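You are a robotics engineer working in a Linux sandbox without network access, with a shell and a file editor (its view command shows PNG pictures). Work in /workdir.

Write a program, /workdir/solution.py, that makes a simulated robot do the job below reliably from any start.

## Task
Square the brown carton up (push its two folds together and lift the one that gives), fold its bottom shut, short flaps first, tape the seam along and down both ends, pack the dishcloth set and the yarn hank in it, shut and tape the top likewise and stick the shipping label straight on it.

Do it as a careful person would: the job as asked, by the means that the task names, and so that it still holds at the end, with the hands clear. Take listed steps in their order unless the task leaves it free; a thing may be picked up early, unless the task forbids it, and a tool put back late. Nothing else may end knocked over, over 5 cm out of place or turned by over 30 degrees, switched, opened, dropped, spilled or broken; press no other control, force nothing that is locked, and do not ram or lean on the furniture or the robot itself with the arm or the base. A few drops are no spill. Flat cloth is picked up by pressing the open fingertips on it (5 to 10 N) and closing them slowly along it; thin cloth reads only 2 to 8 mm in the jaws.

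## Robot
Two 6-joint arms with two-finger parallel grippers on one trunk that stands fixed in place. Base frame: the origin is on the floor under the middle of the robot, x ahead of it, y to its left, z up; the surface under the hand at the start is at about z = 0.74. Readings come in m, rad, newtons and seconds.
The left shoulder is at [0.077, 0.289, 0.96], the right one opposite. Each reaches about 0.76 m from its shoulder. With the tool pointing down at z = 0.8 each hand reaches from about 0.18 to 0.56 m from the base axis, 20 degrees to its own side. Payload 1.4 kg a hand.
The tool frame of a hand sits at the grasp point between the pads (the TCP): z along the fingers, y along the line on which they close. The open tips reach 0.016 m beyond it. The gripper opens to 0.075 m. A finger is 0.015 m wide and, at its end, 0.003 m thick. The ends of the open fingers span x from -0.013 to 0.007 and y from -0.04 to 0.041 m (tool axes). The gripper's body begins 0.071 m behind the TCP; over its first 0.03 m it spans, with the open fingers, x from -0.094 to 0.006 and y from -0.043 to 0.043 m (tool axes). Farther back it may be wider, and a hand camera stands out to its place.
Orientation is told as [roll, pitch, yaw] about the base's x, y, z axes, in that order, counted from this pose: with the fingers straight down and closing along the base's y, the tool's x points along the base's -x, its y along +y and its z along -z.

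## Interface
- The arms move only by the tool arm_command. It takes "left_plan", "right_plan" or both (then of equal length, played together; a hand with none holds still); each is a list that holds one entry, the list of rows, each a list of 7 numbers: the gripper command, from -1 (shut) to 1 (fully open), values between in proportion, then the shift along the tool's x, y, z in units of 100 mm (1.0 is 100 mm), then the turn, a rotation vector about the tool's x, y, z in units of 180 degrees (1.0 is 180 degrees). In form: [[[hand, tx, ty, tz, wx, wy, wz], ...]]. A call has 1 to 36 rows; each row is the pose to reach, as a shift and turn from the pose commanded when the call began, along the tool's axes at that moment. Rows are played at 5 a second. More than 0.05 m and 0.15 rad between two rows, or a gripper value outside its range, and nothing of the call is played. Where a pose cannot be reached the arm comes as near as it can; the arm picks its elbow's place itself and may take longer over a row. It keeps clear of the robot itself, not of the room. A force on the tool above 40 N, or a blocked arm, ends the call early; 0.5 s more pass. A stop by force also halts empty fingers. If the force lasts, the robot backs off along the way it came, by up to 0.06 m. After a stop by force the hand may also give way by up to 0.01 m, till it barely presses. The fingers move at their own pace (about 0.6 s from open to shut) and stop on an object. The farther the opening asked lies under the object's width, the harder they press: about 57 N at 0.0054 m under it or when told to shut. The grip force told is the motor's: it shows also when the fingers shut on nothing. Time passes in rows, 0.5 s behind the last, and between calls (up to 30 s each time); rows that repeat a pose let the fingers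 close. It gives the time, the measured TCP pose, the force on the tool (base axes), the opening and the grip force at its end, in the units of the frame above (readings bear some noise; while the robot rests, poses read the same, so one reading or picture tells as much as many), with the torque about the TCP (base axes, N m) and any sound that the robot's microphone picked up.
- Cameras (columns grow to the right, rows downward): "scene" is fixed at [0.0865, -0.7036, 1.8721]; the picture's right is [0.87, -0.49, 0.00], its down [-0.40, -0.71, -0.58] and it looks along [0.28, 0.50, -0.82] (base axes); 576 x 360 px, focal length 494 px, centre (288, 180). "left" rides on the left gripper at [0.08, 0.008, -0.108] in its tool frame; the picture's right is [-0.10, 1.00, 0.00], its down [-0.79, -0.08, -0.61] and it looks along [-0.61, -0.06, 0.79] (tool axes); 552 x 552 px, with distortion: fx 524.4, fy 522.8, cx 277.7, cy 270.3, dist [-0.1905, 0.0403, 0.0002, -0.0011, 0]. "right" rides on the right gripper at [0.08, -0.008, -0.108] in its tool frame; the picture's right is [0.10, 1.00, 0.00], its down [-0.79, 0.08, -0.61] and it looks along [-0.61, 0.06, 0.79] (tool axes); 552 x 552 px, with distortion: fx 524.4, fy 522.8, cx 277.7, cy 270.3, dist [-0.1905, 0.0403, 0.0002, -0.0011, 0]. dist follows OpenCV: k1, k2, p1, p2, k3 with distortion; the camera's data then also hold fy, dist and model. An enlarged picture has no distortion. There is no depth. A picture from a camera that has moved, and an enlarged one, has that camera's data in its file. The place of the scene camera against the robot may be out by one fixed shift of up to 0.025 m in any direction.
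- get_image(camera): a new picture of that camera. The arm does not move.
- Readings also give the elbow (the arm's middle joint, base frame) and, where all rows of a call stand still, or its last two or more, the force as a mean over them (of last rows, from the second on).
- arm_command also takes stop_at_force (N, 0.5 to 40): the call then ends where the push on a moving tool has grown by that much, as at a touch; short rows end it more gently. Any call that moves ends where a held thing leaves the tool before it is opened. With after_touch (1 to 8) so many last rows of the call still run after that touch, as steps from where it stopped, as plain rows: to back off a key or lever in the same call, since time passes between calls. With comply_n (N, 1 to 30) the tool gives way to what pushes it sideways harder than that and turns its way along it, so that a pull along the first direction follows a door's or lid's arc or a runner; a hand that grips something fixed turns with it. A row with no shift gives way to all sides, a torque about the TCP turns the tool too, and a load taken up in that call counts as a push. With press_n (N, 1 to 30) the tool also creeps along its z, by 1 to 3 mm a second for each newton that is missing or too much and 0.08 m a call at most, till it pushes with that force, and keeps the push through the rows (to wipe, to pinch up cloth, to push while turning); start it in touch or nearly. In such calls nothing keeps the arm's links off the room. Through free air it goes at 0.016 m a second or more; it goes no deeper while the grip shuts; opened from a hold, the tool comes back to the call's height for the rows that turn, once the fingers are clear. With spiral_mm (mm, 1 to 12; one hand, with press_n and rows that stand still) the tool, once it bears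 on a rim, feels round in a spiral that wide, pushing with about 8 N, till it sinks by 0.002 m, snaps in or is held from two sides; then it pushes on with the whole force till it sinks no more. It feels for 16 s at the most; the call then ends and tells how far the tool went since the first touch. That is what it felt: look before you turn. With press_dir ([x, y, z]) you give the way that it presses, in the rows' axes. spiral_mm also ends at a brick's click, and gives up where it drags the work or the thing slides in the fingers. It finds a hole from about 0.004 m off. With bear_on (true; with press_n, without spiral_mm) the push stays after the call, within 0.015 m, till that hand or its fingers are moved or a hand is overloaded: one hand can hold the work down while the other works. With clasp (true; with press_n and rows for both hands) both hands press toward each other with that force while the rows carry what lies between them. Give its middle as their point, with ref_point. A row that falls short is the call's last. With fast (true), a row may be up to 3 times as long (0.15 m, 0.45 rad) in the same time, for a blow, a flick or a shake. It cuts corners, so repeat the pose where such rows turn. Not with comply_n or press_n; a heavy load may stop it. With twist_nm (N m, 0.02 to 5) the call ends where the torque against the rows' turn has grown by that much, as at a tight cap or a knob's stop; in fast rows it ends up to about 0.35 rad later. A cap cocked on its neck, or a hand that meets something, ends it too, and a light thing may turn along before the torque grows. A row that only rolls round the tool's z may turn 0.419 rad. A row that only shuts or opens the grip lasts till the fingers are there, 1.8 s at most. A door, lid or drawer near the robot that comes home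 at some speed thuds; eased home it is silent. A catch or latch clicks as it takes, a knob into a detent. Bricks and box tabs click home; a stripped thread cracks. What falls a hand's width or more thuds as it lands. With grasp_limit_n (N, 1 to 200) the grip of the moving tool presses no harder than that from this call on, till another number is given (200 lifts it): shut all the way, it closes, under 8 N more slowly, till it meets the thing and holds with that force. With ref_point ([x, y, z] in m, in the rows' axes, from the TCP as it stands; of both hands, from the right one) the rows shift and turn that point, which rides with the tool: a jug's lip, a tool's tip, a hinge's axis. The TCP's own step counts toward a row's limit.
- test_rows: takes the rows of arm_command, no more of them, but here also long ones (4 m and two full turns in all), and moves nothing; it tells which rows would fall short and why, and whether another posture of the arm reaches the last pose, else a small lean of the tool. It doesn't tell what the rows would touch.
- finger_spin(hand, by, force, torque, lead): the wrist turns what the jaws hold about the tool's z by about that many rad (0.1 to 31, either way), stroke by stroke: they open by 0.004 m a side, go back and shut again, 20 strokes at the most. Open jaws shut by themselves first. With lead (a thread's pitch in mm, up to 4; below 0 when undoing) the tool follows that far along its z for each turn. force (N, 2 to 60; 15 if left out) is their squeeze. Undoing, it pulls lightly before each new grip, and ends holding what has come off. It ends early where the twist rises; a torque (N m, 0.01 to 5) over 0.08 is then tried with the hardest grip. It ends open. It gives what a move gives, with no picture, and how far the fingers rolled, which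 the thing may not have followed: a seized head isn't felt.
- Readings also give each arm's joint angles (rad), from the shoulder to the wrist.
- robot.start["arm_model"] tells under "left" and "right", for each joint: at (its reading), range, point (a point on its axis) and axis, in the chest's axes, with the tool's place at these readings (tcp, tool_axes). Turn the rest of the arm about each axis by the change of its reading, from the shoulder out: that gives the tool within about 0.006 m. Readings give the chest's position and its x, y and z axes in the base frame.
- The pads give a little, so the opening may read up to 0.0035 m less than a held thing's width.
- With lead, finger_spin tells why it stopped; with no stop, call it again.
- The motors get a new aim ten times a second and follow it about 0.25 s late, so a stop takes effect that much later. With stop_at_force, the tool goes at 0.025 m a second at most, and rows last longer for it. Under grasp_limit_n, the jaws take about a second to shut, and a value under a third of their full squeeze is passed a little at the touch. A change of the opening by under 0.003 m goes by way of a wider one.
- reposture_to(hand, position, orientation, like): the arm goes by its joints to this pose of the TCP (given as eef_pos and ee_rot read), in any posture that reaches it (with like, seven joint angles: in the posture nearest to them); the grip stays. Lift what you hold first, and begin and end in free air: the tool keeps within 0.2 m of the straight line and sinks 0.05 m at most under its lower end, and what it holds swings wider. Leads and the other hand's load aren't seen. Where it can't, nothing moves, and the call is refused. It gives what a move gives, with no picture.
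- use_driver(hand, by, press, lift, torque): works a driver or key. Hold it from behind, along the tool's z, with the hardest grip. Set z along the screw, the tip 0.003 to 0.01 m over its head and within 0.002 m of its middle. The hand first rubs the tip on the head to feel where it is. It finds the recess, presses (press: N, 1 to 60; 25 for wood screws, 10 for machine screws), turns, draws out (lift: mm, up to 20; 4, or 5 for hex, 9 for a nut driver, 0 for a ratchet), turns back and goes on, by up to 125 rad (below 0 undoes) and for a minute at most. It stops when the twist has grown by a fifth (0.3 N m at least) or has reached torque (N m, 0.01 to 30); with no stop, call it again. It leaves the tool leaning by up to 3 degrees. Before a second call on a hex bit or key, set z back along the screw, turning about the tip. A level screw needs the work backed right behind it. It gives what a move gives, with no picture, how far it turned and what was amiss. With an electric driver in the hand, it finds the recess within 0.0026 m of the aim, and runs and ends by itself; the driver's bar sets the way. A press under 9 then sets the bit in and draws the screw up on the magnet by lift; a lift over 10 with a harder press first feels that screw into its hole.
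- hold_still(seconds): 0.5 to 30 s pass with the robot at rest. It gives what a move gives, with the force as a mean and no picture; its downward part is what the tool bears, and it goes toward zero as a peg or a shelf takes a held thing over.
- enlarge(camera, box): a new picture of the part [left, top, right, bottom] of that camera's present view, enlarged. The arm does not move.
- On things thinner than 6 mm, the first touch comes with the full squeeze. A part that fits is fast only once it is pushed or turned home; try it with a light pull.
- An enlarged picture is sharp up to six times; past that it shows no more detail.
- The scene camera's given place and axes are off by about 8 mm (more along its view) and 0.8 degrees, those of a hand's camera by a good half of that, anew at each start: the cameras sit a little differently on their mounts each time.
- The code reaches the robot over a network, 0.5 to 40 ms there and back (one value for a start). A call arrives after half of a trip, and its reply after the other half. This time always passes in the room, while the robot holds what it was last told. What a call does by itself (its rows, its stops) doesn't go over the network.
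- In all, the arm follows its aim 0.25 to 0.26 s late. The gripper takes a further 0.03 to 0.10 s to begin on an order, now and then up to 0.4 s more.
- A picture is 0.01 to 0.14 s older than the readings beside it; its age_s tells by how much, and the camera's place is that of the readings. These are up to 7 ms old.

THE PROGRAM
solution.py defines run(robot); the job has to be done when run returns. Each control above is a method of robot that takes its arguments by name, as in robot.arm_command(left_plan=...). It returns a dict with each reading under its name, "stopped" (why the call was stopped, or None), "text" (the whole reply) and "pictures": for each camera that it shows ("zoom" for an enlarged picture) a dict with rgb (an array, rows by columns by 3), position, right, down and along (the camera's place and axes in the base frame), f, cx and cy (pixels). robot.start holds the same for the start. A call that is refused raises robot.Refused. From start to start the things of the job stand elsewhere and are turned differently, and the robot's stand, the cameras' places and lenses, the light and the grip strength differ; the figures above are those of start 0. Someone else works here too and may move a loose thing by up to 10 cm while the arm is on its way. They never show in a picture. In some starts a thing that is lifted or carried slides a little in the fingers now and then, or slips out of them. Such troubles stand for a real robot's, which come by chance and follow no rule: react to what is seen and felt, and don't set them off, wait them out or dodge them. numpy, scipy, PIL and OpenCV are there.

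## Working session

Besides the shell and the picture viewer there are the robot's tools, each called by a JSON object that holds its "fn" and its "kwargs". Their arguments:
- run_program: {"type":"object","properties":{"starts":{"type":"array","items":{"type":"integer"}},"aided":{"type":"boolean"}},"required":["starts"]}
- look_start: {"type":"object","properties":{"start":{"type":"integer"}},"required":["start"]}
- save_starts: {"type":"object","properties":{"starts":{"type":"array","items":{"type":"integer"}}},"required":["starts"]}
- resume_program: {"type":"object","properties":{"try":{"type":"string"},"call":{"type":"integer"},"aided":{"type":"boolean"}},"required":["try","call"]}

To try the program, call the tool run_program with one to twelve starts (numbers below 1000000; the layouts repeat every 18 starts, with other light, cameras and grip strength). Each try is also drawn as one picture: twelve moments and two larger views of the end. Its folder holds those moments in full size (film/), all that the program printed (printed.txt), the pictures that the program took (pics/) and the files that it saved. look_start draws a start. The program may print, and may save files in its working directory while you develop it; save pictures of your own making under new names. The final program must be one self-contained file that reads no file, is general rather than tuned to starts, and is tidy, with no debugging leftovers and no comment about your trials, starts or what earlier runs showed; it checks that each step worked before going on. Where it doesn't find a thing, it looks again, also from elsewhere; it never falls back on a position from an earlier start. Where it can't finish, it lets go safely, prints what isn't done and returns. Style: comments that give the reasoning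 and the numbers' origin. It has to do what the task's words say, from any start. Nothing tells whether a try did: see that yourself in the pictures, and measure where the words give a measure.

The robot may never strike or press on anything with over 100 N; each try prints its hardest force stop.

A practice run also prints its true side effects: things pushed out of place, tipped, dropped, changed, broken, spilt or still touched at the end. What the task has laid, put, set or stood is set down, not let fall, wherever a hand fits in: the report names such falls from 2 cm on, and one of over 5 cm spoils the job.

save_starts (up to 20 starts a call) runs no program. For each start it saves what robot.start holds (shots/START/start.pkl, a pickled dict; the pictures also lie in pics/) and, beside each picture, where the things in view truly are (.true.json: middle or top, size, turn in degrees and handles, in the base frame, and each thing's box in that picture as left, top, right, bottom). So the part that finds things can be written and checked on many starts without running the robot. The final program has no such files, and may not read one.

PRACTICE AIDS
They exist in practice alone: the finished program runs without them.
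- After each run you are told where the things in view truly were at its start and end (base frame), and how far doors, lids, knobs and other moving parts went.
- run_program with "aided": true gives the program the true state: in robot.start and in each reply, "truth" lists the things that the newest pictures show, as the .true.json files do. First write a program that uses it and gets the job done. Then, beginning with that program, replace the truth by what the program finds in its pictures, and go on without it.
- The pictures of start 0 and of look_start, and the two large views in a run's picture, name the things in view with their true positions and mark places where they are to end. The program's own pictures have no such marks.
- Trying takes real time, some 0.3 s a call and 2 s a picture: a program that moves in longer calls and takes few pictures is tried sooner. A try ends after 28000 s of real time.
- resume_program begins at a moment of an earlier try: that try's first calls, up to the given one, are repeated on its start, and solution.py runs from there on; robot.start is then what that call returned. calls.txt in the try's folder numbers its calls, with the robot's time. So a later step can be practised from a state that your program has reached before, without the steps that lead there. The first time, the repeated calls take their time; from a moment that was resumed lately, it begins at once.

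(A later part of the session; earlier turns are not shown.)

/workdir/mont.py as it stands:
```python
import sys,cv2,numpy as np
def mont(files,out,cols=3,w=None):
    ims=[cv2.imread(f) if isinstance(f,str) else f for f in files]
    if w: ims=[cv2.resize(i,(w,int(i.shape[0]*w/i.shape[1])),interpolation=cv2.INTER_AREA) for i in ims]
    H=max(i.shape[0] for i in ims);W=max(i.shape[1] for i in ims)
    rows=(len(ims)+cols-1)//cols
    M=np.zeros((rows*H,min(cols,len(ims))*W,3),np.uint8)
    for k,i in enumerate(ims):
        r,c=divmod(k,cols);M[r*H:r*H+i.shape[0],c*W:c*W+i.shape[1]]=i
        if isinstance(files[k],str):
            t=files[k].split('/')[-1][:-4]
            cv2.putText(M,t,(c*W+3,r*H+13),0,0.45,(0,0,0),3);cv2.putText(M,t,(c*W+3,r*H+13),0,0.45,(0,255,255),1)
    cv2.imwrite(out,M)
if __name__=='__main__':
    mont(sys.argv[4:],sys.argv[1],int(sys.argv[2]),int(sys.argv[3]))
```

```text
start 73: the program ran to its end; ended at 1112 s after 498 calls; force stops 0; side effects: none; picture: runs/075_start73/film.png
truly, at the start (base frame, m): brown carton middle [0.451, -0.059, 0.742], turned -63.0 degrees; dishcloth set middle [0.436, 0.224, 0.765], turned 95.0 degrees; brown carton inside top [0.411, -0.079, 0.818], turned -63.0 degrees; yarn hank middle [0.662, 0.212, 0.766], turned 168.0 degrees; shipping label middle [0.571, -0.477, 0.815], turned -57.0 degrees; brown carton front bottom flap middle [0.372, -0.1, 0.742], turned to 0.0 degrees (shut 90.0, open 0.0); brown carton left bottom flap middle [0.359, -0.067, 0.748], turned to 0.0 degrees (shut 90.0, open 0.0); brown carton back bottom flap middle [0.441, -0.233, 0.751], turned to 0.0 degrees (shut 90.0, open 0.0); brown carton left wall middle [0.434, -0.028, 0.748], turned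 to 2.0 degrees (shut 90.0, open 0.0); brown carton back wall middle [0.52, -0.192, 0.751], turned to 178.0 degrees (shut 90.0, open 0.0); brown carton left top flap middle [0.51, 0.011, 0.748], turned to 0.0 degrees (shut 90.0, open 0.0); brown carton front top flap middle [0.53, -0.018, 0.742], turned to 0.0 degrees (shut 90.0, open 0.0); brown carton back top flap middle [0.598, -0.151, 0.751], turned to 0.0 degrees (shut 90.0, open 0.0); red tape gun middle [0.391, -0.496, 0.769], turned -82.0 degrees
truly, at the end (base frame, m): brown carton middle [0.501, -0.019, 0.792], turned -93.0 degrees; shipping label middle [0.408, -0.013, 0.845], turned -5.0 degrees; brown carton right top flap middle [0.419, -0.088, 0.839], turned to 89.8 degrees (shut 90.0, open 0.0); brown carton back top flap middle [0.385, -0.012, 0.843], turned to 90.2 degrees (shut 90.0, open 0.0); brown carton left top flap middle [0.428, 0.059, 0.839], turned to 89.8 degrees (shut 90.0, open 0.0); brown carton front top flap middle [0.462, -0.017, 0.843], turned to 90.1 degrees (shut 90.0, open 0.0); brown carton right wall middle [0.417, -0.126, 0.792], turned to 89.9 degrees (shut 90.0, open 0.0); brown carton left wall middle [0.43, 0.097, 0.792], turned to 89.9 degrees (shut 90.0, open 0.0); brown carton back wall middle [0.347, -0.01, 0.792], turned to 90.1 degrees (shut 90.0, open 0.0)
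truly, parts that move: brown carton front bottom flap turns from 90 (shut) to 0 (open) degrees: 0 at the start, 0 to 90.3 on the way, 90 at the end; brown carton left bottom flap turns from 90 (shut) to 0 (open) degrees: 0 at the start, 0 to 118.5 on the way, 89.7 at the end; brown carton back bottom flap turns from 90 (shut) to 0 (open) degrees: 0 at the start, 0 to 90.3 on the way, 90 at the end; brown carton left wall turns from 90 (shut) to 0 (open) degrees: 2 at the start, 2 to 135 on the way, 89.9 at the end; brown carton back wall turns from 90 (shut) to 0 (open) degrees: 178 at the start, 45 to 178 on the way, 90.1 at the end; brown carton left top flap turns from 90 (shut) to 0 (open) degrees: 0 at the start, 0 to 118.6 on the way, 89.8 at the end; brown carton front top flap turns from 90 (shut) to 0 (open) degrees: 0 at the start, -4 to 90.3 on the way, 90.1 at the end; brown carton back top flap turns from 90 (shut) to 0 (open) degrees: 0 at the start, -2.1 to 90.3 on the way, 90.2 at the end

start 76: the program ran to its end; ended at 1240 s after 535 calls; force stops 0; side effects: none; picture: runs/075_start76/film.png
truly, at the start (base frame, m): brown carton middle [0.463, 0.165, 0.742], turned -90.0 degrees; dishcloth set middle [0.412, 0.483, 0.765], turned -130.0 degrees; yarn hank middle [0.565, 0.487, 0.766], turned -111.0 degrees; shipping label middle [0.588, -0.26, 0.815], turned -90.0 degrees; brown carton back bottom flap middle [0.374, 0.015, 0.751], turned to 0.0 degrees (shut 90.0, open 0.0); brown carton left bottom flap middle [0.378, 0.2, 0.748], turned to 0.0 degrees (shut 90.0, open 0.0); brown carton front bottom flap middle [0.374, 0.165, 0.742], turned to 0.0 degrees (shut 90.0, open 0.0); brown carton left wall middle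 [0.463, 0.2, 0.748], turned to 2.0 degrees (shut 90.0, open 0.0); brown carton back wall middle [0.463, 0.015, 0.751], turned to 178.0 degrees (shut 90.0, open 0.0); brown carton left top flap middle [0.548, 0.2, 0.748], turned to 0.0 degrees (shut 90.0, open 0.0); brown carton back top flap middle [0.552, 0.015, 0.751], turned to 0.0 degrees (shut 90.0, open 0.0); brown carton front top flap middle [0.552, 0.165, 0.742], turned to 0.0 degrees (shut 90.0, open 0.0); red tape gun middle [0.397, -0.284, 0.769], turned -80.0 degrees
truly, at the end (base frame, m): brown carton middle [0.509, 0.015, 0.792], turned -90.0 degrees; shipping label middle [0.407, 0.01, 0.845], turned -1.0 degrees; brown carton left top flap middle [0.432, 0.088, 0.839], turned to 89.9 degrees (shut 90.0, open 0.0); brown carton back top flap middle [0.394, 0.014, 0.843], turned to 90.2 degrees (shut 90.0, open 0.0); brown carton left wall middle [0.432, 0.126, 0.792], turned to 89.8 degrees (shut 90.0, open 0.0); brown carton front top flap middle [0.471, 0.015, 0.843], turned to 90.1 degrees (shut 90.0, open 0.0); brown carton back wall middle [0.355, 0.014, 0.792], turned to 90.2 degrees (shut 90.0, open 0.0); brown carton right top flap middle [0.433, -0.059, 0.839], turned to 89.9 degrees (shut 90.0, open 0.0); brown carton right wall middle [0.433, -0.097, 0.792], turned to 89.8 degrees (shut 90.0, open 0.0)
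truly, parts that move: brown carton back bottom flap turns from 90 (shut) to 0 (open) degrees: 0 at the start, 0 to 90.3 on the way, 90 at the end; brown carton left bottom flap turns from 90 (shut) to 0 (open) degrees: 0 at the start, 0 to 116.6 on the way, 89.7 at the end; brown carton front bottom flap turns from 90 (shut) to 0 (open) degrees: 0 at the start, -0.6 to 90.3 on the way, 90 at the end; brown carton left wall turns from 90 (shut) to 0 (open) degrees: 2 at the start, 2 to 135 on the way, 89.8 at the end; brown carton back wall turns from 90 (shut) to 0 (open) degrees: 178 at the start, 45 to 178 on the way, 90.2 at the end; brown carton left top flap turns from 90 (shut) to 0 (open) degrees: 0 at the start, -2.7 to 118.1 on the way, 89.9 at the end; brown carton back top flap turns from 90 (shut) to 0 (open) degrees: 0 at the start, -2.5 to 90.3 on the way, 90.2 at the end; brown carton front top flap turns from 90 (shut) to 0 (open) degrees: 0 at the start, -5 to 90.3 on the way, 90.1 at the end
Setback: stopped in row 5 (left hand): the held thing left the tool; the commanded pose is now the measured one

start 81: the program ran to its end; ended at 1191 s after 553 calls; force stops 0; side effects: none; picture: runs/075_start81/film.png
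truly, at the start (base frame, m): brown carton middle [0.397, 0.097, 0.742], turned 17.0 degrees; dishcloth set middle [0.369, 0.485, 0.765], turned 158.0 degrees; brown carton inside top [0.411, 0.054, 0.818], turned 17.0 degrees; yarn hank middle [0.605, 0.468, 0.766], turned -172.0 degrees; shipping label middle [0.601, -0.263, 0.815], turned -115.0 degrees; brown carton left bottom flap middle [0.389, 0.005, 0.748], turned to 0.0 degrees (shut 90.0, open 0.0); brown carton left top flap middle [0.339, 0.167, 0.748], turned to 0.0 degrees (shut 90.0, open 0.0); brown carton front top flap middle [0.371, 0.182, 0.742], turned to 0.0 degrees (shut 90.0, open 0.0); brown carton left wall middle [0.364, 0.086, 0.748], turned to 2.0 degrees (shut 90.0, open 0.0); brown carton front bottom flap middle [0.424, 0.012, 0.742], turned to 0.0 degrees (shut 90.0, open 0.0); brown carton back top flap middle [0.514, 0.226, 0.751], turned to 0.0 degrees (shut 90.0, open 0.0); brown carton back wall middle [0.541, 0.141, 0.751], turned to 178.0 degrees (shut 90.0, open 0.0); brown carton back bottom flap middle [0.567, 0.056, 0.751], turned to 0.0 degrees (shut 90.0, open 0.0); red tape gun middle [0.427, -0.321, 0.769], turned -90.0 degrees
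truly, at the end (base frame, m): brown carton middle [0.494, 0.004, 0.792], turned -117.0 degrees; dishcloth set middle [0.385, 0.053, 0.772], turned 62.0 degrees; shipping label middle [0.4, 0.05, 0.845], turned -26.0 degrees; brown carton back top flap middle [0.391, 0.057, 0.843], turned to 90.1 degrees (shut 90.0, open 0.0); brown carton left top flap middle [0.46, 0.105, 0.839], turned to 89.8 degrees (shut 90.0, open 0.0); brown carton front top flap middle [0.46, 0.022, 0.843], turned to 90.1 degrees (shut 90.0, open 0.0); brown carton back wall middle [0.357, 0.075, 0.792], turned to 90.1 degrees (shut 90.0, open 0.0); brown carton right top flap middle [0.392, -0.026, 0.839], turned to 89.8 degrees (shut 90.0, open 0.0); brown carton left wall middle [0.477, 0.139, 0.792], turned to 89.9 degrees (shut 90.0, open 0.0); brown carton right wall middle [0.374, -0.06, 0.792], turned to 89.9 degrees (shut 90.0, open 0.0); red tape gun middle [0.428, -0.32, 0.769], turned -90.0 degrees
truly, parts that move: brown carton left bottom flap turns from 90 (shut) to 0 (open) degrees: 0 at the start, 0 to 113.8 on the way, 89.7 at the end; brown carton left top flap turns from 90 (shut) to 0 (open) degrees: 0 at the start, 0 to 115.1 on the way, 89.8 at the end; brown carton front top flap turns from 90 (shut) to 0 (open) degrees: 0 at the start, -1.5 to 90.3 on the way, 90.1 at the end; brown carton left wall turns from 90 (shut) to 0 (open) degrees: 2 at the start, 2 to 135 on the way, 89.9 at the end; brown carton front bottom flap turns from 90 (shut) to 0 (open) degrees: 0 at the start, 0 to 90.3 on the way, 90 at the end; brown carton back top flap turns from 90 (shut) to 0 (open) degrees: 0 at the start, -1.4 to 90.3 on the way, 90.1 at the end; brown carton back wall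 turns from 90 (shut) to 0 (open) degrees: 178 at the start, 45 to 178 on the way, 90.1 at the end; brown carton back bottom flap turns from 90 (shut) to 0 (open) degrees: 0 at the start, 0 to 90.3 on the way, 90 at the end
Setback: stopped in row 5 (left hand): the held thing left the tool; the commanded pose is now the measured one
```

```bash
cd /workdir; ls runs | tail -15; wc -l src/*; cat pr.sh
```

```text
074_start63
074_start64
074_start65
075_start54
075_start65
075_start66
075_start67
075_start68
075_start69
075_start70
075_start71
075_start72
075_start73
075_start76
075_start81
   275 src/1_geometry.py
   358 src/2_arms.py
   103 src/3_things.py
   233 src/4_sight.py
   374 src/5_bench.py
   191 src/6_handling.py
   324 src/7_carton.py
   305 src/8_tape.py
   246 src/9_job.py
   192 src/x0.py
  2601 total
#!/bin/bash
# pr.sh [grep regex] [width]: out.txt of all starts of the latest run (RUN=prefix to choose)
P=${RUN:-$(ls runs | sort -V | tail -1 | cut -d_ -f1)}
for d in $(ls -d runs/${P}* | sort -V); do echo "#### $d"; grep -E "${1:-.}" $d/out.txt | cut -c1-${2:-190}; done
```

```bash
cd /workdir; ls runs/075_start65 | head -80; grep -nE 'STEP|SETBACK|off' runs/075_start65/out.txt | cut -c1-200 | tail -50
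```

```text
cal.pkl
calls.txt
ck1
ck10
ck2
ck3
ck4
ck5
ck6
ck7
ck8
ck9
dbg_003_find_cart.jpg
dbg_003_find_cart.pkl
dbg_006_table.jpg
dbg_006_table.pkl
dbg_088_find_cart.jpg
dbg_088_find_cart.pkl
dbg_090_find_dish.jpg
dbg_090_find_dish.pkl
dbg_092_find_dish.jpg
dbg_092_find_dish.pkl
dbg_095_find_yarn.jpg
dbg_095_find_yarn.pkl
dbg_096_find_yarn.jpg
dbg_096_find_yarn.pkl
dbg_098_find_tape.jpg
dbg_098_find_tape.pkl
dbg_099_find_tape.jpg
dbg_099_find_tape.pkl
dbg_100_find_labe.jpg
dbg_100_find_labe.pkl
dbg_101_find_labe.jpg
dbg_101_find_labe.pkl
dbg_105_table.jpg
dbg_105_table.pkl
dbg_108_find_dish.jpg
dbg_108_find_dish.pkl
dbg_112_inhand.jpg
dbg_112_inhand.pkl
dbg_114_inhand.jpg
dbg_114_inhand.pkl
dbg_118_find_cart.jpg
dbg_118_find_cart.pkl
dbg_127_find_cart.jpg
dbg_127_find_cart.pkl
dbg_146_carton.jpg
dbg_146_carton.pkl
dbg_161_carton.jpg
dbg_161_carton.pkl
dbg_163_carton.jpg
dbg_163_carton.pkl
dbg_175_carton.jpg
dbg_175_carton.pkl
dbg_177_carton.jpg
dbg_177_carton.pkl
dbg_189_carton.jpg
dbg_189_carton.pkl
dbg_197_carton.jpg
dbg_197_carton.pkl
dbg_200_carton.jpg
dbg_200_carton.pkl
dbg_227_carton.jpg
dbg_227_carton.pkl
dbg_229_carton.jpg
dbg_229_carton.pkl
dbg_240_carton.jpg
dbg_240_carton.pkl
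dbg_247_find_tape.jpg
dbg_247_find_tape.pkl
dbg_250_inhand.jpg
dbg_250_inhand.pkl
dbg_253_gun.jpg
dbg_253_gun.pkl
dbg_273_inhand.jpg
dbg_273_inhand.pkl
dbg_278_find_tape.jpg
dbg_278_find_tape.pkl
dbg_281_carton.jpg
dbg_281_carton.pkl
1:[0] == STEP 0 finding the things t 0.0 cpu 1
21:[106] == STEP 1 squaring the carton up t 164.1 cpu 16
53:[162] == STEP 2 turning it bottom up t 286.0 cpu 21
61:[176] == STEP 3 folding the bottom's short flaps t 323.4 cpu 25
71:[198] == STEP 4 folding the bottom's long flaps t 386.5 cpu 33
87:[228] == STEP 5 taping the bottom t 456.2 cpu 38
119:[270] == STEP 6 putting the gun back t 563.9 cpu 44
124:[279] == STEP 7 checking the bottom's tape t 580.5 cpu 45
132:[297] == STEP 8 laying it on its side t 628.3 cpu 50
139:[312] == STEP 9 turning it top up t 673.1 cpu 56
146:[327] == STEP 10 packing the dishcloth set t 714.7 cpu 58
164:[346] off -0.04
165:[346] SETBACK pack:2376>pack:1506 the dishcloth set has slid in the fingers T wall - b[-,-,-,-] t[-,-,-,-]
178:[366] off -0.04
179:[366] SETBACK pack:2376>pack:1506 the dishcloth set has slid in the fingers T wall - b[-,-,-,-] t[-,-,-,-]
192:[386] off -0.04
193:[386] SETBACK pack:2376>pack:1506 the dishcloth set has slid in the fingers T wall - b[-,-,-,-] t[-,-,-,-]
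206:[406] off -0.04
207:[406] SETBACK pack:2376>pack:1506 the dishcloth set has slid in the fingers T wall - b[-,-,-,-] t[-,-,-,-]
220:[426] off -0.04
221:[426] SETBACK pack:2376>pack:1506 the dishcloth set has slid in the fingers T wall - b[-,-,-,-] t[-,-,-,-]
234:[446] off -0.04
235:[446] SETBACK pack:2376>pack:1506 the dishcloth set has slid in the fingers T wall - b[-,-,-,-] t[-,-,-,-]
```

```bash
cd /workdir; cat src/6_handling.py; sed -n 146,180p runs/075_start65/out.txt | cut -c1-220
```

```text
# ----------------------------------------------------- taking and setting down

@dataclass
class Grasp:
    """The ways to take a thing."""
    ways: list  # (cost, the tool's poses in its frame, from the hover to the hold)
    opening: float
    width: tuple  # what the jaws may read when they have it
    force: float


HOVER = 0.07  # from this much higher the fingers clear a thing and can see it


def item_way(flip=0, tilt=0, roll=0):
    """Along the fingers toward an item's middle, and just short of it."""
    line = rz(flip) @ at(z=0.026) @ rx(roll) @ ry(tilt)
    return [line @ at(z=z) @ DOWN for z in (HOVER, 0.008)]


def raised(pose, height):
    return at(z=height) @ pose


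class Handling:
    """Picks things up and puts them down."""

    def __init__(self, arms, bench):
        self.arms, self.bench = arms, bench
        self.hold = None  # the left hand's pose in the frame of the item in it

    def _best_way(self, name, grasp):
        return self.arms.choose(
            THINGS[name].hand, grasp.ways, lambda _, way: self.bench.place[name] @ way,
            grasp.opening, (name, "table"), lambda cost, _: cost)[1]

    def within_reach(self, name, grasp):
        poses = self.bench.place[name] @ self._best_way(name, grasp)
        return self.arms.solve(THINGS[name].hand, poses)[1].min() > 0.04

    def line_up(self, name, grasp):
        """Hover over a thing till the hand's camera sees it where the hand
        expects it, since it may have been moved meanwhile. Returns the way."""
        arms, bench, thing = self.arms, self.bench, THINGS[name]
        for _ in range(5):
            frame, way = bench.place[name], self._best_way(name, grasp)
            arms.travel(thing.hand, frame @ way[0], grasp.opening)
            seen = bench.look(thing.hand).settle(name, frame)
            if seen is None:
                bench.find_again(name)
                continue
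            bench.note(name, seen)
            if apart(seen, frame) < 0.02 and abs(yaw_of(inverse(frame) @ seen)) < 8:
                return way
        raise Setback(f"the hand did not get over the {name}")

    def take(self, name, grasp):
        """Shut the fingers on a thing; returns the tool's pose in its frame."""
        arms, hand = self.arms, THINGS[name].hand
        for _ in range(3):
            way = self.line_up(name, grasp)
            poses = self.bench.place[name] @ way
            arms.move({hand: poses}, speed=0.05, dwell=0.2)
            dbg('reach', name, (arms.pose(hand) - poses[-1])[:3, 3])  # dev
            if apart(arms.pose(hand), poses[-1]) < 0.012:
                arms.shut(hand, grasp.force)
                dbg('take', name, arms.opening(hand), xy(self.bench.place[name]), true(name))  # dev
                if grasp.width[0] < arms.opening(hand) < grasp.width[1]:
                    del arms.room[name]
                    return way[-1]
                arms.move(jaws={hand: grasp.opening}, dwell=0.4)
            arms.move({hand: poses[::-1]})
        raise Setback(f"the fingers did not get hold of the {name}")

    def take_item(self, name, grasp):
        arms, self.hold = self.arms, self.take(name, grasp)
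        balls = [(x, 0, 0.026, 0.032) for x in (-0.075, -0.035, 0.035, 0.075)]
        arms.load[LEFT] = Load(name, place_balls(inverse(self.hold), balls), 1.0)
        # An end that lies under the robot's beam is drawn out first.
        ends = apply(self.bench.place[name], corners(*zip(*THINGS[name].blocks[0])))
        out = at(max(BEAM.high[0] + 0.01 - ends[:, 0].min(), 0)) @ arms.aim[LEFT]
        arms.move({LEFT: [raised(out, 0.008), raised(out, HOVER)]}, speed=0.08)
        inhand(LEFT, name, self.hold)  # dev

    def off_centre(self, name):
        """How far along the tool's x the held item's middle lies from its aim."""
        frame = self.arms.pose(LEFT) @ inverse(self.hold)
        seen = self.bench.look(LEFT).centre_on(frame, name)
        return (inverse(frame) @ seen)[0, 3] * self.hold[0, 0]

    def release(self, hand, opening):
        self.arms.load[hand] = Load()
        self.arms.move(push={hand: 0.0}, jaws={hand: opening}, dwell=0.6)

    def find_what_slipped(self):
        """Jaws that have shut all the way have lost their load. Unless that was
        in the carton, it lies on the table again."""
        arms = self.arms
        for hand, load in list(arms.load.items()):
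            if load.weight and arms.opening(hand) < 0.01:
                self.release(hand, WIDE)
                x, y, _ = abs(arms.tips(hand, self.bench.carton))
                if hand == RIGHT or x > HINGE or y > END:
                    self.bench.locate(load.name)

    def set_down(self, needed):
        """Set the item down on the nearest bare place that is out of some
        blocks and where an upright hand can take it again."""
        arms, bench = self.arms, self.bench
        name, hold = arms.load[LEFT].name, self.hold
        old, bare = bench.place[name], cKDTree(bench.bare)
        plan = corners(np.r_[-0.1:0.1:5j], (-0.035, 0.035), (0,))
        blocks = needed + [b for other in (*THINGS, "leaflet", "walls")
                           for b in arms.room.get(other, ())]

        def crowding(frame):
            points = apply(frame, plan)
            air = min(block.distance(points + (0, 0, 0.025)).min() for block in blocks)
            off_table = max(bare.query(points)[0].max() - 0.008, 0)
            return 40 * (max(0.03 - air, 0) + off_table) + apart(frame, old)

        def poses(frame):
            return [raised(frame @ h, z) for h in (hold, item_way(flip)[-1])
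                    for z in (0, HOVER)]

        flip = 0 if hold[0, 0] < 0 else 180
        frames = [on_table(x, y, yaw + flip) for x, y, yaw in product(
            np.arange(0.22, 0.56, 0.03), np.arange(0.1, 0.65, 0.03), range(-90, 91, 30))]
        frames = [f for f in frames if arms.solve(LEFT, poses(f))[1].min() > 0.1]
        options = [(f,) for f in sorted(frames or [old], key=crowding)[:60]]
        frame, = arms.choose(LEFT, options, poses, WIDE, ("table",), crowding)
        dbg('shift', name, xy(old), xy(frame), crowding(frame))  # dev
        arms.travel(LEFT, raised(frame @ hold, HOVER))
        inhand(LEFT, name, hold)  # dev
        arms.move({LEFT: frame @ hold}, push={LEFT: (0, 0, -2)}, speed=0.06)
        self.release(LEFT, WIDE)
        arms.move({LEFT: raised(frame @ hold, HOVER)})
        bench.note(name, frame)

    def _in_carton(self, z, side=0.0):
        """The hand with an item at a height over the carton's floor, toward its
        near (-1) or its far (1) wall. The hand is too broad to stand upright
        there, so it leans to the middle. High up, the wrist only gets there if
        the fingers point outward."""
        pose = self.bench.carton @ tool_at(0.034 * side, 0, item_way()[-1][2, 3] + z,
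                                           lean=14 * side, spin=-90)
        pivot = at(*pose[:3, 3]) @ rz(bearing(LEFT, pose[:3, 3]))
        tilted = pivot @ ry(-np.arange(0, 26, 2)) @ inverse(pivot) @ pose
        return tilted[np.minimum(self.arms.solve(LEFT, tilted)[1], 0.06).argmax()]

    def pack(self, name, side):
        """Lay an item along a long wall of the carton."""
        arms, bench = self.arms, self.bench
        self.take_item(name, UPRIGHT_GRASP)
        way = [self._in_carton(z, share * side) for z, share in (
            (OVER_FLAPS, 0), (0.15, 0), (0.115, 0.2), (0.06, 1), (0.012, 1))]
        arms.travel(LEFT, way[0])
        bench.confirm_carton()
        inhand(LEFT, name, self.hold)  # dev
        off = self.off_centre(name)
        dbg('off', off)  # dev
        if abs(off) > 0.018:  # the hand would then not fit in beside the end wall
            raise Setback(f"the {name} has slid in the fingers")
        way = way @ at(-off)
        arms.move({LEFT: way}, speed=0.06)
        arms.move(push={LEFT: (0, 0, -2)}, dwell=0.2)
        dbg('pack', arms.tips(LEFT, bench.carton), arms.opening(LEFT), true(name), true())  # dev
        self.release(LEFT, min(arms.opening(LEFT) + 0.012, WIDE))
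        arms.move({LEFT: way[::-1]}, speed=0.08)

    def packed(self, side):
        """Whether something hides the board along a long wall of the carton."""
        self.arms.travel(LEFT, self._in_carton(OVER_FLAPS), WIDE)
        view, lying = self.bench.look(LEFT), self.bench.carton @ at(0.04 * side, 0, 0.055)
        patch = [corners((-0.02, 0.02), (-0.08, 0.08), (0,))]
        dbg('packed', view.judge(lying, patch, view.colour("board"))); snap('packed', view, (lying, patch))  # dev
        # The hank is slim and its band is board-coloured, so it may only hide half.
        return view.judge(lying, patch, view.colour("board"))[1] < 0.8


OVER_FLAPS = TOP_UP + FLAP + 0.035
FULL_GRIP = 200
ITEM_GRIP = 12  # the full grip would crush the dishcloth box
# The items are 0.052 and 0.055 m wide; the pads take up to 0.0035 m off that.
# A hand that is to go into the carton has to hold them upright.
UPRIGHT_GRASP = Grasp([(0, item_way(flip)) for flip in (0, 180)], WIDE, (0.03, 0.062), ITEM_GRIP)
ANY_GRASP = Grasp([(abs(tilt) / 40 + abs(roll) / 11, item_way(flip, tilt, roll))
                   for flip, tilt, roll in product((0, 180), (0, -15, -30), range(-24, 25, 6))],
                  WIDE, (0.03, 0.066), ITEM_GRIP)


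[327] == STEP 10 packing the dishcloth set t 714.7 cpu 58
[328] carton (0.409, 0.057, 4.0) noted [] iou 0.976 T wall - b[-,-,-,-] t[-,-,-,-]
[328]  choose _best_way:1376 l [0.0, (0.0, 0.0, -0.0)] spare 0.57 gap 0.031 robot 0.0s
[328]  choose _best_way:1376 l [0.0, (0.0, 0.0, -0.0)] spare 0.57 gap 0.031 robot 0.0s
[330] find dishcloth set hand (0.381, 0.438, 170.9) None
[330]  choose _best_way:1376 l [0.0, (0.0, 0.0, -0.0)] spare 0.69 gap 0.038 robot 0.0s
[332] find dishcloth set hand (0.34, 0.448, 170.0) None
[332]  choose _best_way:1376 l [0.0, (0.0, 0.0, -0.0)] spare 0.75 gap 0.041 robot 0.0s
[334] find dishcloth set hand None None
[334]  choose peer:1123 l [0.0, 0.0, 0.35] spare 0.39 gap 0.044 beam 0.1s
[336] find dishcloth set hand (0.433, 0.429, -11.0) None
[336]  choose _best_way:1376 l [0.0, (0.0, 0.0, 180.0)] spare 0.60 gap 0.034 robot 0.0s
[338] find dishcloth set hand (0.43, 0.431, -10.1) None
[339] reach dishcloth set [-0.    -0.001 -0.   ]
[340] take dishcloth set 0.0495 (0.43, 0.431, -10.1) None
[342] inhand dishcloth set 0.0495
[344] confirm 0.98 seen 0.83
[345] inhand dishcloth set 0.0495
[346] off -0.04
[346] SETBACK pack:2376>pack:1506 the dishcloth set has slid in the fingers T wall - b[-,-,-,-] t[-,-,-,-]
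[350]  choose set_down:1474 l [(0.4, 0.49, 0.0)] spare 0.58 gap 0.031 robot 0.1s
[350] shift dishcloth set (0.43, 0.431, -10.1) (0.4, 0.49, 0.0) 0.066
[352] inhand dishcloth set 0.0495
[356] carton (0.409, 0.056, 3.6) noted [] iou 0.975 T wall - b[-,-,-,-] t[-,-,-,-]
[356]  choose _best_way:1376 l [0.0, (0.0, 0.0, 180.0)] spare 0.61 gap 0.031 robot 0.0s
[356]  choose _best_way:1376 l [0.0, (0.0, 0.0, 180.0)] spare 0.61 gap 0.031 robot 0.0s
[358] find dishcloth set hand (0.401, 0.49, 0.3) None
[359] reach dishcloth set [-0.001 -0.001 -0.001]
[360] take dishcloth set 0.0495 (0.401, 0.49, 0.3) None
[362] inhand dishcloth set 0.0495
[364] confirm 0.98 seen 0.83
[365] inhand dishcloth set 0.0495
[366] off -0.04
[366] SETBACK pack:2376>pack:1506 the dishcloth set has slid in the fingers T wall - b[-,-,-,-] t[-,-,-,-]
[370]  choose set_down:1474 l [(0.4, 0.49, 0.0)] spare 0.58 gap 0.031 robot 0.2s
```

```bash
cd /workdir; ls runs/075_start65 | grep -E 'dbg_3[3-6].*jpg'; rm -f v/a.png; python3 mont.py v/a.png 4 400 $(ls runs/075_start65/dbg_3[2-4]*.jpg | tail -8)
```

```text
dbg_330_find_dish.jpg
dbg_332_find_dish.jpg
dbg_334_find_dish.jpg
dbg_336_find_dish.jpg
dbg_338_find_dish.jpg
dbg_342_inhand.jpg
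dbg_345_inhand.jpg
dbg_352_inhand.jpg
dbg_356_carton.jpg
dbg_358_find_dish.jpg
dbg_362_inhand.jpg
dbg_365_inhand.jpg
```

View /workdir/v/a.png

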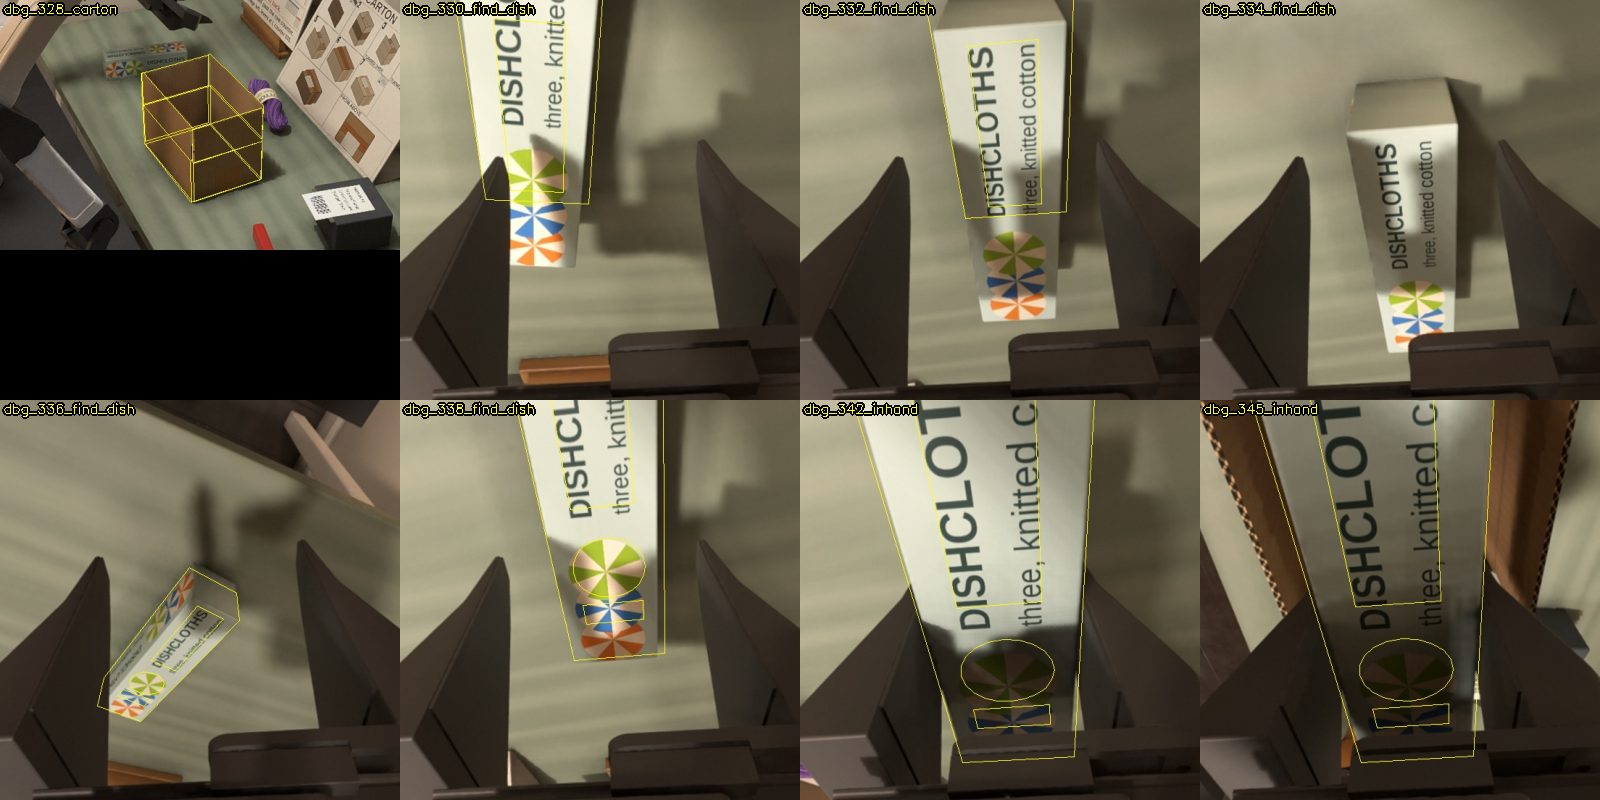

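```bash
cd /workdir; cat src/3_things.py src/4_sight.py
```

```text
# ---------------------------------------------------------------- the things

# The carton, as measured. Its frame lies on the table under the middle of its
# walls, with y along its length and pointing to the left.
LONG, BROAD, FLAP, BOARD = 0.22, 0.15, 0.075, 0.0035
END = LONG / 2 + BOARD  # from the middle to an end wall's outer face
SLOT = 0.109  # from the middle to a long flap's end
HINGE = 0.0765  # from the middle to a long flap's hinge
DEEP = 0.101  # a long wall, from hinge to hinge
TUBE = DEEP / 2 + FLAP  # half of the carton with all of its flaps straight
TOP_UP, BOTTOM_UP = 0.103, 0.178  # the height of the face that is being shut
TAPE = 0.024  # half of the tape's width


def tube(angle):
    """The carton on its side, its end walls at an angle to the table: 0 is
    flat, 90 square. Like every shape here, a list of convex parts."""
    lower = corners((-TUBE, TUBE), (-LONG / 2, LONG / 2), (0, BOARD))
    upper = lower + apply(rx(-angle), (0, -BROAD, 0)) + (0, 0, BOARD)
    return [lower, upper] + [
        apply(at(0, way * LONG / 2, BOARD) @ rx(-angle),
              corners((BOARD - TUBE, TUBE - BOARD), (-BROAD, 0), (0, way * BOARD)))
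        for way in (-1, 1)]


def lying_shut():
    """The square carton on its side, with its far flaps shut."""
    parts = [np.minimum(wall, (DEEP / 2, 1, 1)) for wall in tube(90)]
    return parts + [corners((DEEP / 2 + BOARD,), (-SLOT, SLOT), (BOARD, BROAD + BOARD))]


def standing(height, short=0.0, near=0.0, far=0.0):
    """The standing carton with its upper flaps folded in by these angles."""
    floor = corners((-HINGE, HINGE), (-SLOT, SLOT), (0,))
    parts = [floor] if height == TOP_UP else []
    for way, angle in ((-1, near), (1, far)):
        parts += [
            corners((way * (HINGE + 0.002),), (-SLOT, SLOT), (0, height - 0.002)),
            corners((-BROAD / 2, BROAD / 2), (way * END,), (BOARD, height - 0.006)),
            apply(at(way * HINGE, 0, height - 0.001) @ ry(-way * angle),
                  corners((-0.002, 0.002), (-SLOT, SLOT), (0, FLAP))),
            apply(at(0, way * (END - 0.002), height - 0.005) @ rx(way * short),
                  corners((-BROAD / 2, BROAD / 2), (-0.002, 0.002), (0, FLAP)))]
    return parts


def drum(x, y, radius, heights):
    angles = np.linspace(0, 2 * np.pi, 20, endpoint=False)
    return np.array([(x + radius * np.cos(a), y + radius * np.sin(a), z)
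                     for a in angles for z in heights])


@dataclass
class Thing:
    """Something that lies on the table, in a frame on the table."""
    hand: str  # the hand on whose side it is kept
    blocks: tuple  # boxes round it, each as two corners
    looks: tuple  # (colour, shape) pairs
    symmetry: int = 360  # the turn after which it looks the same
    sharp: int = 1  # so many of the looks, the first ones, place it exactly


FLAT, CLOTHS, YARN = "carton", "dishcloth set", "yarn hank"
GUN, LABEL = "tape gun", "label"
# The gun lies on its side plate; its x runs from the handle's middle to the nose.
ROLLER, ROLLER_RADIUS = (0.235, -0.0335, 0.029), 0.012
ROLL, ROLL_RADIUS = (0.13, 0.0255, 0.029), 0.054
# The label's half sizes and height. Its x runs from its free edge into the
# feeder, whose dark top shows on its other three sides.
LABEL_LONG, LABEL_BROAD, LABEL_HIGH = 0.057, 0.038, 0.075
FLAT_HIGH = 0.0125  # the flat carton's upper face
FOLD = -LONG / 2 - BROAD - 0.004  # the flat carton's right fold

THINGS = {
    FLAT: Thing(
        LEFT, [((-TUBE, FOLD, 0), (TUBE, END, FLAT_HIGH))],
        [("board", [np.vstack(tube(2))])]),
    CLOTHS: Thing(
        LEFT, [((-0.095, -0.0275, 0), (0.095, 0.0275, 0.05))],
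        [("lime", [drum(0.03, 0, 0.018, (0.05,))]),
         ("blue", [corners((0.052, 0.066), (-0.016, 0.016), (0.05,))]),
         ("ink", [corners((-0.088, -0.004), (-0.014, 0.014), (0.05,))]),
         ("mint", [corners((-0.095, 0.095), (-0.0275, 0.0275), (0.01, 0.05))])], sharp=4),
    YARN: Thing(
        LEFT, [((-0.094, -0.026, 0), (0.094, 0.026, 0.052))],
        [("purple", [apply(at(z=0.026) @ ry(90), drum(0, 0, 0.022, ends))
                     for ends in ((-0.085, -0.022), (0.022, 0.085))])], 180),
    GUN: Thing(
        RIGHT, [((-0.06, -0.012, 0), (0.06, 0.012, 0.045)),
                ((0.06, -0.046, 0), (0.247, 0.08, 0.058))],
        [("red", [corners((-0.06, 0.07), (-0.011, 0.011), (0.015, 0.043))]),
         ("red", [drum(*ROLL[:2], 0.036, (0.055,))])]),
    LABEL: Thing(
        RIGHT, [((-0.036, -0.061, 0), (0.086, 0.061, LABEL_HIGH)),
                ((-LABEL_LONG, -LABEL_BROAD, 0.07), (0, LABEL_BROAD, LABEL_HIGH))],
        [("white", [corners((-LABEL_LONG, LABEL_LONG),
                            (-LABEL_BROAD, LABEL_BROAD), (LABEL_HIGH,))]),
         ("black", [corners(xs, ys, (LABEL_HIGH,)) for xs, ys in (
             ((-0.025, 0.08), (0.043, 0.056)), ((-0.025, 0.08), (-0.056, -0.043)),
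             ((0.062, 0.08), (-0.05, 0.05)))])]),
}


# --------------------------------------------------------------------- sight

def above(values, level, blur=0.03):
    """0 well below a level, 1 well above it."""
    return np.clip(0.5 + (values - level) / (2 * blur), 0, 1)


def disc(radius):
    size = 2 * max(int(round(radius)), 1) + 1
    return cv2.getStructuringElement(cv2.MORPH_ELLIPSE, (size, size))


def paint(size, outlines):
    """A mask of the convex hulls of these sets of pixel positions."""
    mask = np.zeros(size, np.uint8)
    for pixels in outlines:
        hull = cv2.convexHull(np.int32(16 * np.clip(pixels, -9999, 9999)))
        cv2.fillConvexPoly(mask, hull, 1, shift=4)
    return mask


def given_pose(picture):
    """The camera's frame (right, down, along) as the picture's data tell it."""
    axes = np.transpose([picture[key] for key in ("right", "down", "along")])
    return nudged(picture["position"], Rotation.from_matrix(axes).as_rotvec())


class View:
    """One picture. Colours are logarithms of channel ratios, counted from
    the green table's: that takes out the exposure and the colour cast."""

    def __init__(self, picture, pose, tint):
        rgb = picture["rgb"]
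        self.size = rgb.shape[:2]
        self.pose, self.origin, self.axes = pose, pose[:3, 3], pose[:3, :3].T
        self.focal = picture["f"]
        self.centre = np.array([picture["cx"], picture["cy"]])
        if "dist" in picture:
            lens = np.diag([self.focal, picture["fy"], 1.0])
            lens[:2, 2] = self.centre
            rgb = cv2.undistort(rgb, lens, np.array(picture["dist"], float))
        rgb = cv2.GaussianBlur(rgb.astype(np.float32), (0, 0), 1)
        r, g, b = np.moveaxis(np.log(rgb + 4), -1, 0)
        tones = np.stack([r - g, g - b, g], -1)
        green = (r - g < 0.05) & (abs(2 * g - r - b - 0.25) < 0.11) & (g > 4.2)
        enough = tint is None or green.mean() > 0.08
        self.tint = np.median(tones[green], 0) if enough else tint
        self.red, self.yellow, self.light = np.moveaxis(tones - self.tint, -1, 0)
        self.open = np.ones(self.size, np.float32)  # 0 where something hides it

    def pixels(self, points):
        local = (points - self.origin) @ self.axes.T
        depth = np.maximum(local[..., 2:], 0.02)
        return self.centre + self.focal * local[..., :2] / depth

    def scale(self, point):
        """Pixels to the metre at a point."""
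        return self.focal / max((point - self.origin) @ self.axes[2], 0.02)

    def hide(self, balls):
        for ball in balls:
            place = np.clip(self.pixels(ball[:3]), -9999, 9999)
            radius = (ball[3] + 0.012) * self.scale(ball[:3])
            cv2.circle(self.open, tuple(map(int, place)), int(radius), 0, -1)

    def colour(self, name):
        """How much each pixel has of a colour. Each level lies half way
        between that colour and its nearest neighbour in the scene."""
        red, yellow, light = self.red, self.yellow, self.light
        green = yellow - red  # shade and the light's warmth leave this alone
        grey = above(-green, 0.08) * above(-red, -0.24) * above(yellow, -0.42)
        if name == "table":  # the walls are less green and more red
            return above(-abs(green), -0.1) * above(green - red, -0.14) * above(light, -0.85)
        if name == "board":
            return above(red + yellow, 0.22) * above(red, 0.13) * above(green, -0.3)
        if name == "ink":  # darker than all round it, in strokes under 4 mm wide
            found = above(self.closed(light, 0.004) - light, 0.16, 0.05)
            return self.closed(found, 0.012)
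        if name == "red":
            return above(-green, 0.5, 0.1) * above(red + yellow, 0.25)
        if name == "purple":
            return above(-yellow, 0.36, 0.06) * above(red, 0.16)
        if name == "black":
            return grey * above(-light, 0.05, 0.1)
        # The dishcloth box is a bluer green than the table, or glaring, and
        # has a lime and a blue wheel printed on it.
        lit = above(light, -1.3, 0.1)
        lime = above(green, 0.22) * above(-red, -0.05) * above(yellow, 0.1) * lit
        blue = above(-red, 0.12) * above(-yellow, 0.2) * lit
        mint = (above(-yellow, 0.04, 0.02) * above(-red, -0.04, 0.02)
                * above(green, -0.2) * above(light, -0.5, 0.1))
        glare = above(light + self.tint[2], 5.52, 0.01)
        printed = {"white": grey * above(light, 0.0, 0.1), "lime": lime, "blue": blue,
                   "mint": np.max([lime, blue, mint, glare], 0)}
        # Print is closed over: its strokes and gaps are under 12 mm wide.
        return self.closed(printed[name], 0.012)

    def closed(self, image, width):
        """An image with its dips filled that are under a width, on the table."""
        depth = (TABLE - self.origin[2]) / min(self.axes[2, 2], -0.5)
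        radius = np.clip(width / 2 * self.focal / depth, 3, 14)
        return cv2.morphologyEx(np.float32(image), cv2.MORPH_CLOSE, disc(radius))

    def sample(self, image, points, unseen=0.0):
        """An image's values where a grid of points is seen."""
        pixels = np.float32(self.pixels(points))
        values, seen = (cv2.remap(np.asarray(layer, np.float32), pixels, None,
                                  cv2.INTER_LINEAR) for layer in (image, self.open))
        return values * seen + unseen * (1 - seen)

    def marks(self, sheet):
        """The printed marks on a sheet (a frame's y-z plane): where their rays
        meet it, and what they look like. The sheet is first mapped flat at
        1 mm a pixel, so that they look alike from everywhere."""
        ys, zs = np.arange(-0.28, 0.28, 0.001), np.arange(-0.03, 0.35, 0.001)
        grid = apply(sheet, corners((0,), ys, zs)).reshape(len(ys), len(zs), 3)
        flat = np.uint8(np.clip(160 + 110 * self.sample(self.light, grid), 0, 255))
        found, looks = cv2.SIFT_create(1500).detectAndCompute(flat, None)
        places = [(0, ys[0] + mark.pt[1] / 1000, zs[0] + mark.pt[0] / 1000)
                  for mark in found]
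        return np.reshape(places, (-1, 3)), looks if found else np.zeros((0, 128), np.float32)

    def outline(self, frame, shape):
        return paint(self.size, [self.pixels(apply(frame, p)) for p in shape])

    def judge(self, frame, shape, image):
        """The share of a shape that can be seen, and the share of that which
        has the colour."""
        points = np.vstack([(2 * a + b) / 3 for part in shape for a in part for b in part])
        seen = self.outline(frame, shape) * self.open
        return (self.sample(self.open, apply(frame, [points])).mean(),
                (seen * image).sum() / max(seen.sum(), 1))

    def overlap(self, frame, shape, image):
        """Intersection over union of a shape and the patches of a colour that
        it touches, as far as 0.03 m round it."""
        inside = self.outline(frame, shape) > 0
        _, labels = cv2.connectedComponents(np.uint8(image > 0.5))
        patches = np.isin(labels, labels[inside]) & (labels > 0)
        outside = cv2.distanceTransform(np.uint8(~inside), cv2.DIST_L2, 3)
        near = outside < 0.03 * self.scale(frame[:3, 3])
        counted = near & (self.open > 0) & (patches | (self.light > -0.9))
        both, either = inside & patches & counted, (inside | patches) & counted
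        return both.sum() / max(either.sum(), 1)

    def fit(self, frame, shapes_of, images, angles=(), stride=0.01):
        """Shift and turn a frame on the table, and change the shapes' angles,
        till each shape covers the most of its colour and the least else. Nearly
        black pixels (fingers, deep shade) count neither way."""
        lit = above(self.light, -0.9, 0.2)
        worths = [np.float32((image - (1 - image) * lit) * self.open).ravel() for image in images]

        def unpack(x):
            moved = frame @ at(*x[:2] * stride) @ rz(400 * stride * x[2])
            return moved, np.add(angles, 10 * x[3:])

        def cost(x):
            moved, bent = unpack(x)
            return -sum(worth @ self.outline(moved, shape).ravel()
                        for worth, shape in zip(worths, shapes_of(*bent)))

        x = np.zeros(3 + len(angles))
        for size in (1.5, -1.0, 0.4):
            simplex = x + size * np.eye(len(x) + 1, len(x))
            x = minimize(cost, x, method="Nelder-Mead", options={
                "initial_simplex": simplex, "xatol": 0.03, "fatol": 1e9}).x
        return unpack(x)

    def search(self, thing, middle, reach):
        """The best place for a thing within a reach of a point: its colours
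        are mapped as from above, and its plan is tried at every turn."""
        cell = 0.004
        half = int(length(np.array(thing.blocks)[..., :2]).max() / cell) + 5
        steps = cell * np.arange(-half - int(reach / cell), half + int(reach / cell) + 1)
        maps = []
        for name, shape in thing.looks:
            height = TABLE + np.vstack(shape)[:, 2].mean()
            grid = np.stack(np.broadcast_arrays(
                middle[0] + steps, middle[1] + steps[:, None], height), -1)
            maps.append(self.sample(self.colour(name), grid, unseen=0.2))
        best = -np.inf, None
        for yaw in range(0, thing.symmetry, 8):
            score = 0
            for plan, (_, shape) in zip(maps, thing.looks):
                inner = paint((2 * half + 1,) * 2, [
                    half + apply(rz(yaw), part)[:, :2] / cell for part in shape])
                rim = cv2.dilate(inner, disc(5)) - cv2.dilate(inner, disc(1))
                stencil = np.float32(inner / inner.sum() - 0.6 * rim / rim.sum())
                score = score + cv2.matchTemplate(plan, stencil, cv2.TM_CCORR)
            _, top, _, (i, j) = cv2.minMaxLoc(score)
            if top > best[0]:
                best = top, on_table(middle[0] + steps[i + half],
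                                     middle[1] + steps[j + half], yaw)
        return best[1]

    def find(self, name, middle, reach):
        """A thing's frame, or None if it does not show near a point."""
        return self.settle(name, self.search(THINGS[name], middle, reach))

    def settle(self, name, frame):
        """A thing's exact frame from a rough one, or None if it is not there."""
        looks = [(shape, self.colour(colour)) for colour, shape in THINGS[name].looks]
        shapes, images = zip(*looks[:THINGS[name].sharp])
        frame, _ = self.fit(frame, lambda: shapes, images, stride=0.005)
        if name == FLAT:
            frame = self._by_slots(frame)
        if name == CLOTHS:  # an end of it is often out of the picture
            frame = self.centre_on(frame, name)
        seen, match = np.transpose([self.judge(frame, *look) for look in looks])
        match = match[seen > 0.3]
        # One look has to be plain, and together they must not be poor.
        there = match.max(initial=0) > 0.5 and np.prod((match + 0.1) / 0.4) > 1
        return frame if there else None

    def centre_on(self, frame, name):
        """Shift an item along its length till its first look fits best."""
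        colour, shape = THINGS[name].looks[0]
        worth = (self.colour(colour) - 0.3) * self.open
        return max((frame @ at(x) for x in sorted(np.arange(-0.04, 0.041, 0.002), key=abs)),
                   key=lambda shifted: (worth * self.outline(shifted, shape)).sum())

    def _by_slots(self, frame):
        """The flat carton's outline fits both ways round. The dark slots
        between its flaps tell which: they are nearer to the left fold."""
        def darkest(frame):
            xs = np.r_[-0.115:-0.06:12j, 0.06:0.115:12j]
            ys = LONG / 2 - BROAD + np.linspace(-0.015, 0.015, 21)
            points = apply(frame, corners(xs, ys, (0.012,))).reshape(24, 21, 3)
            light = self.sample(self.light, points)
            return np.mean(light.min(1) - np.median(light, 1))
        return min(frame, frame @ at(y=-BROAD) @ rz(180), key=darkest)
```

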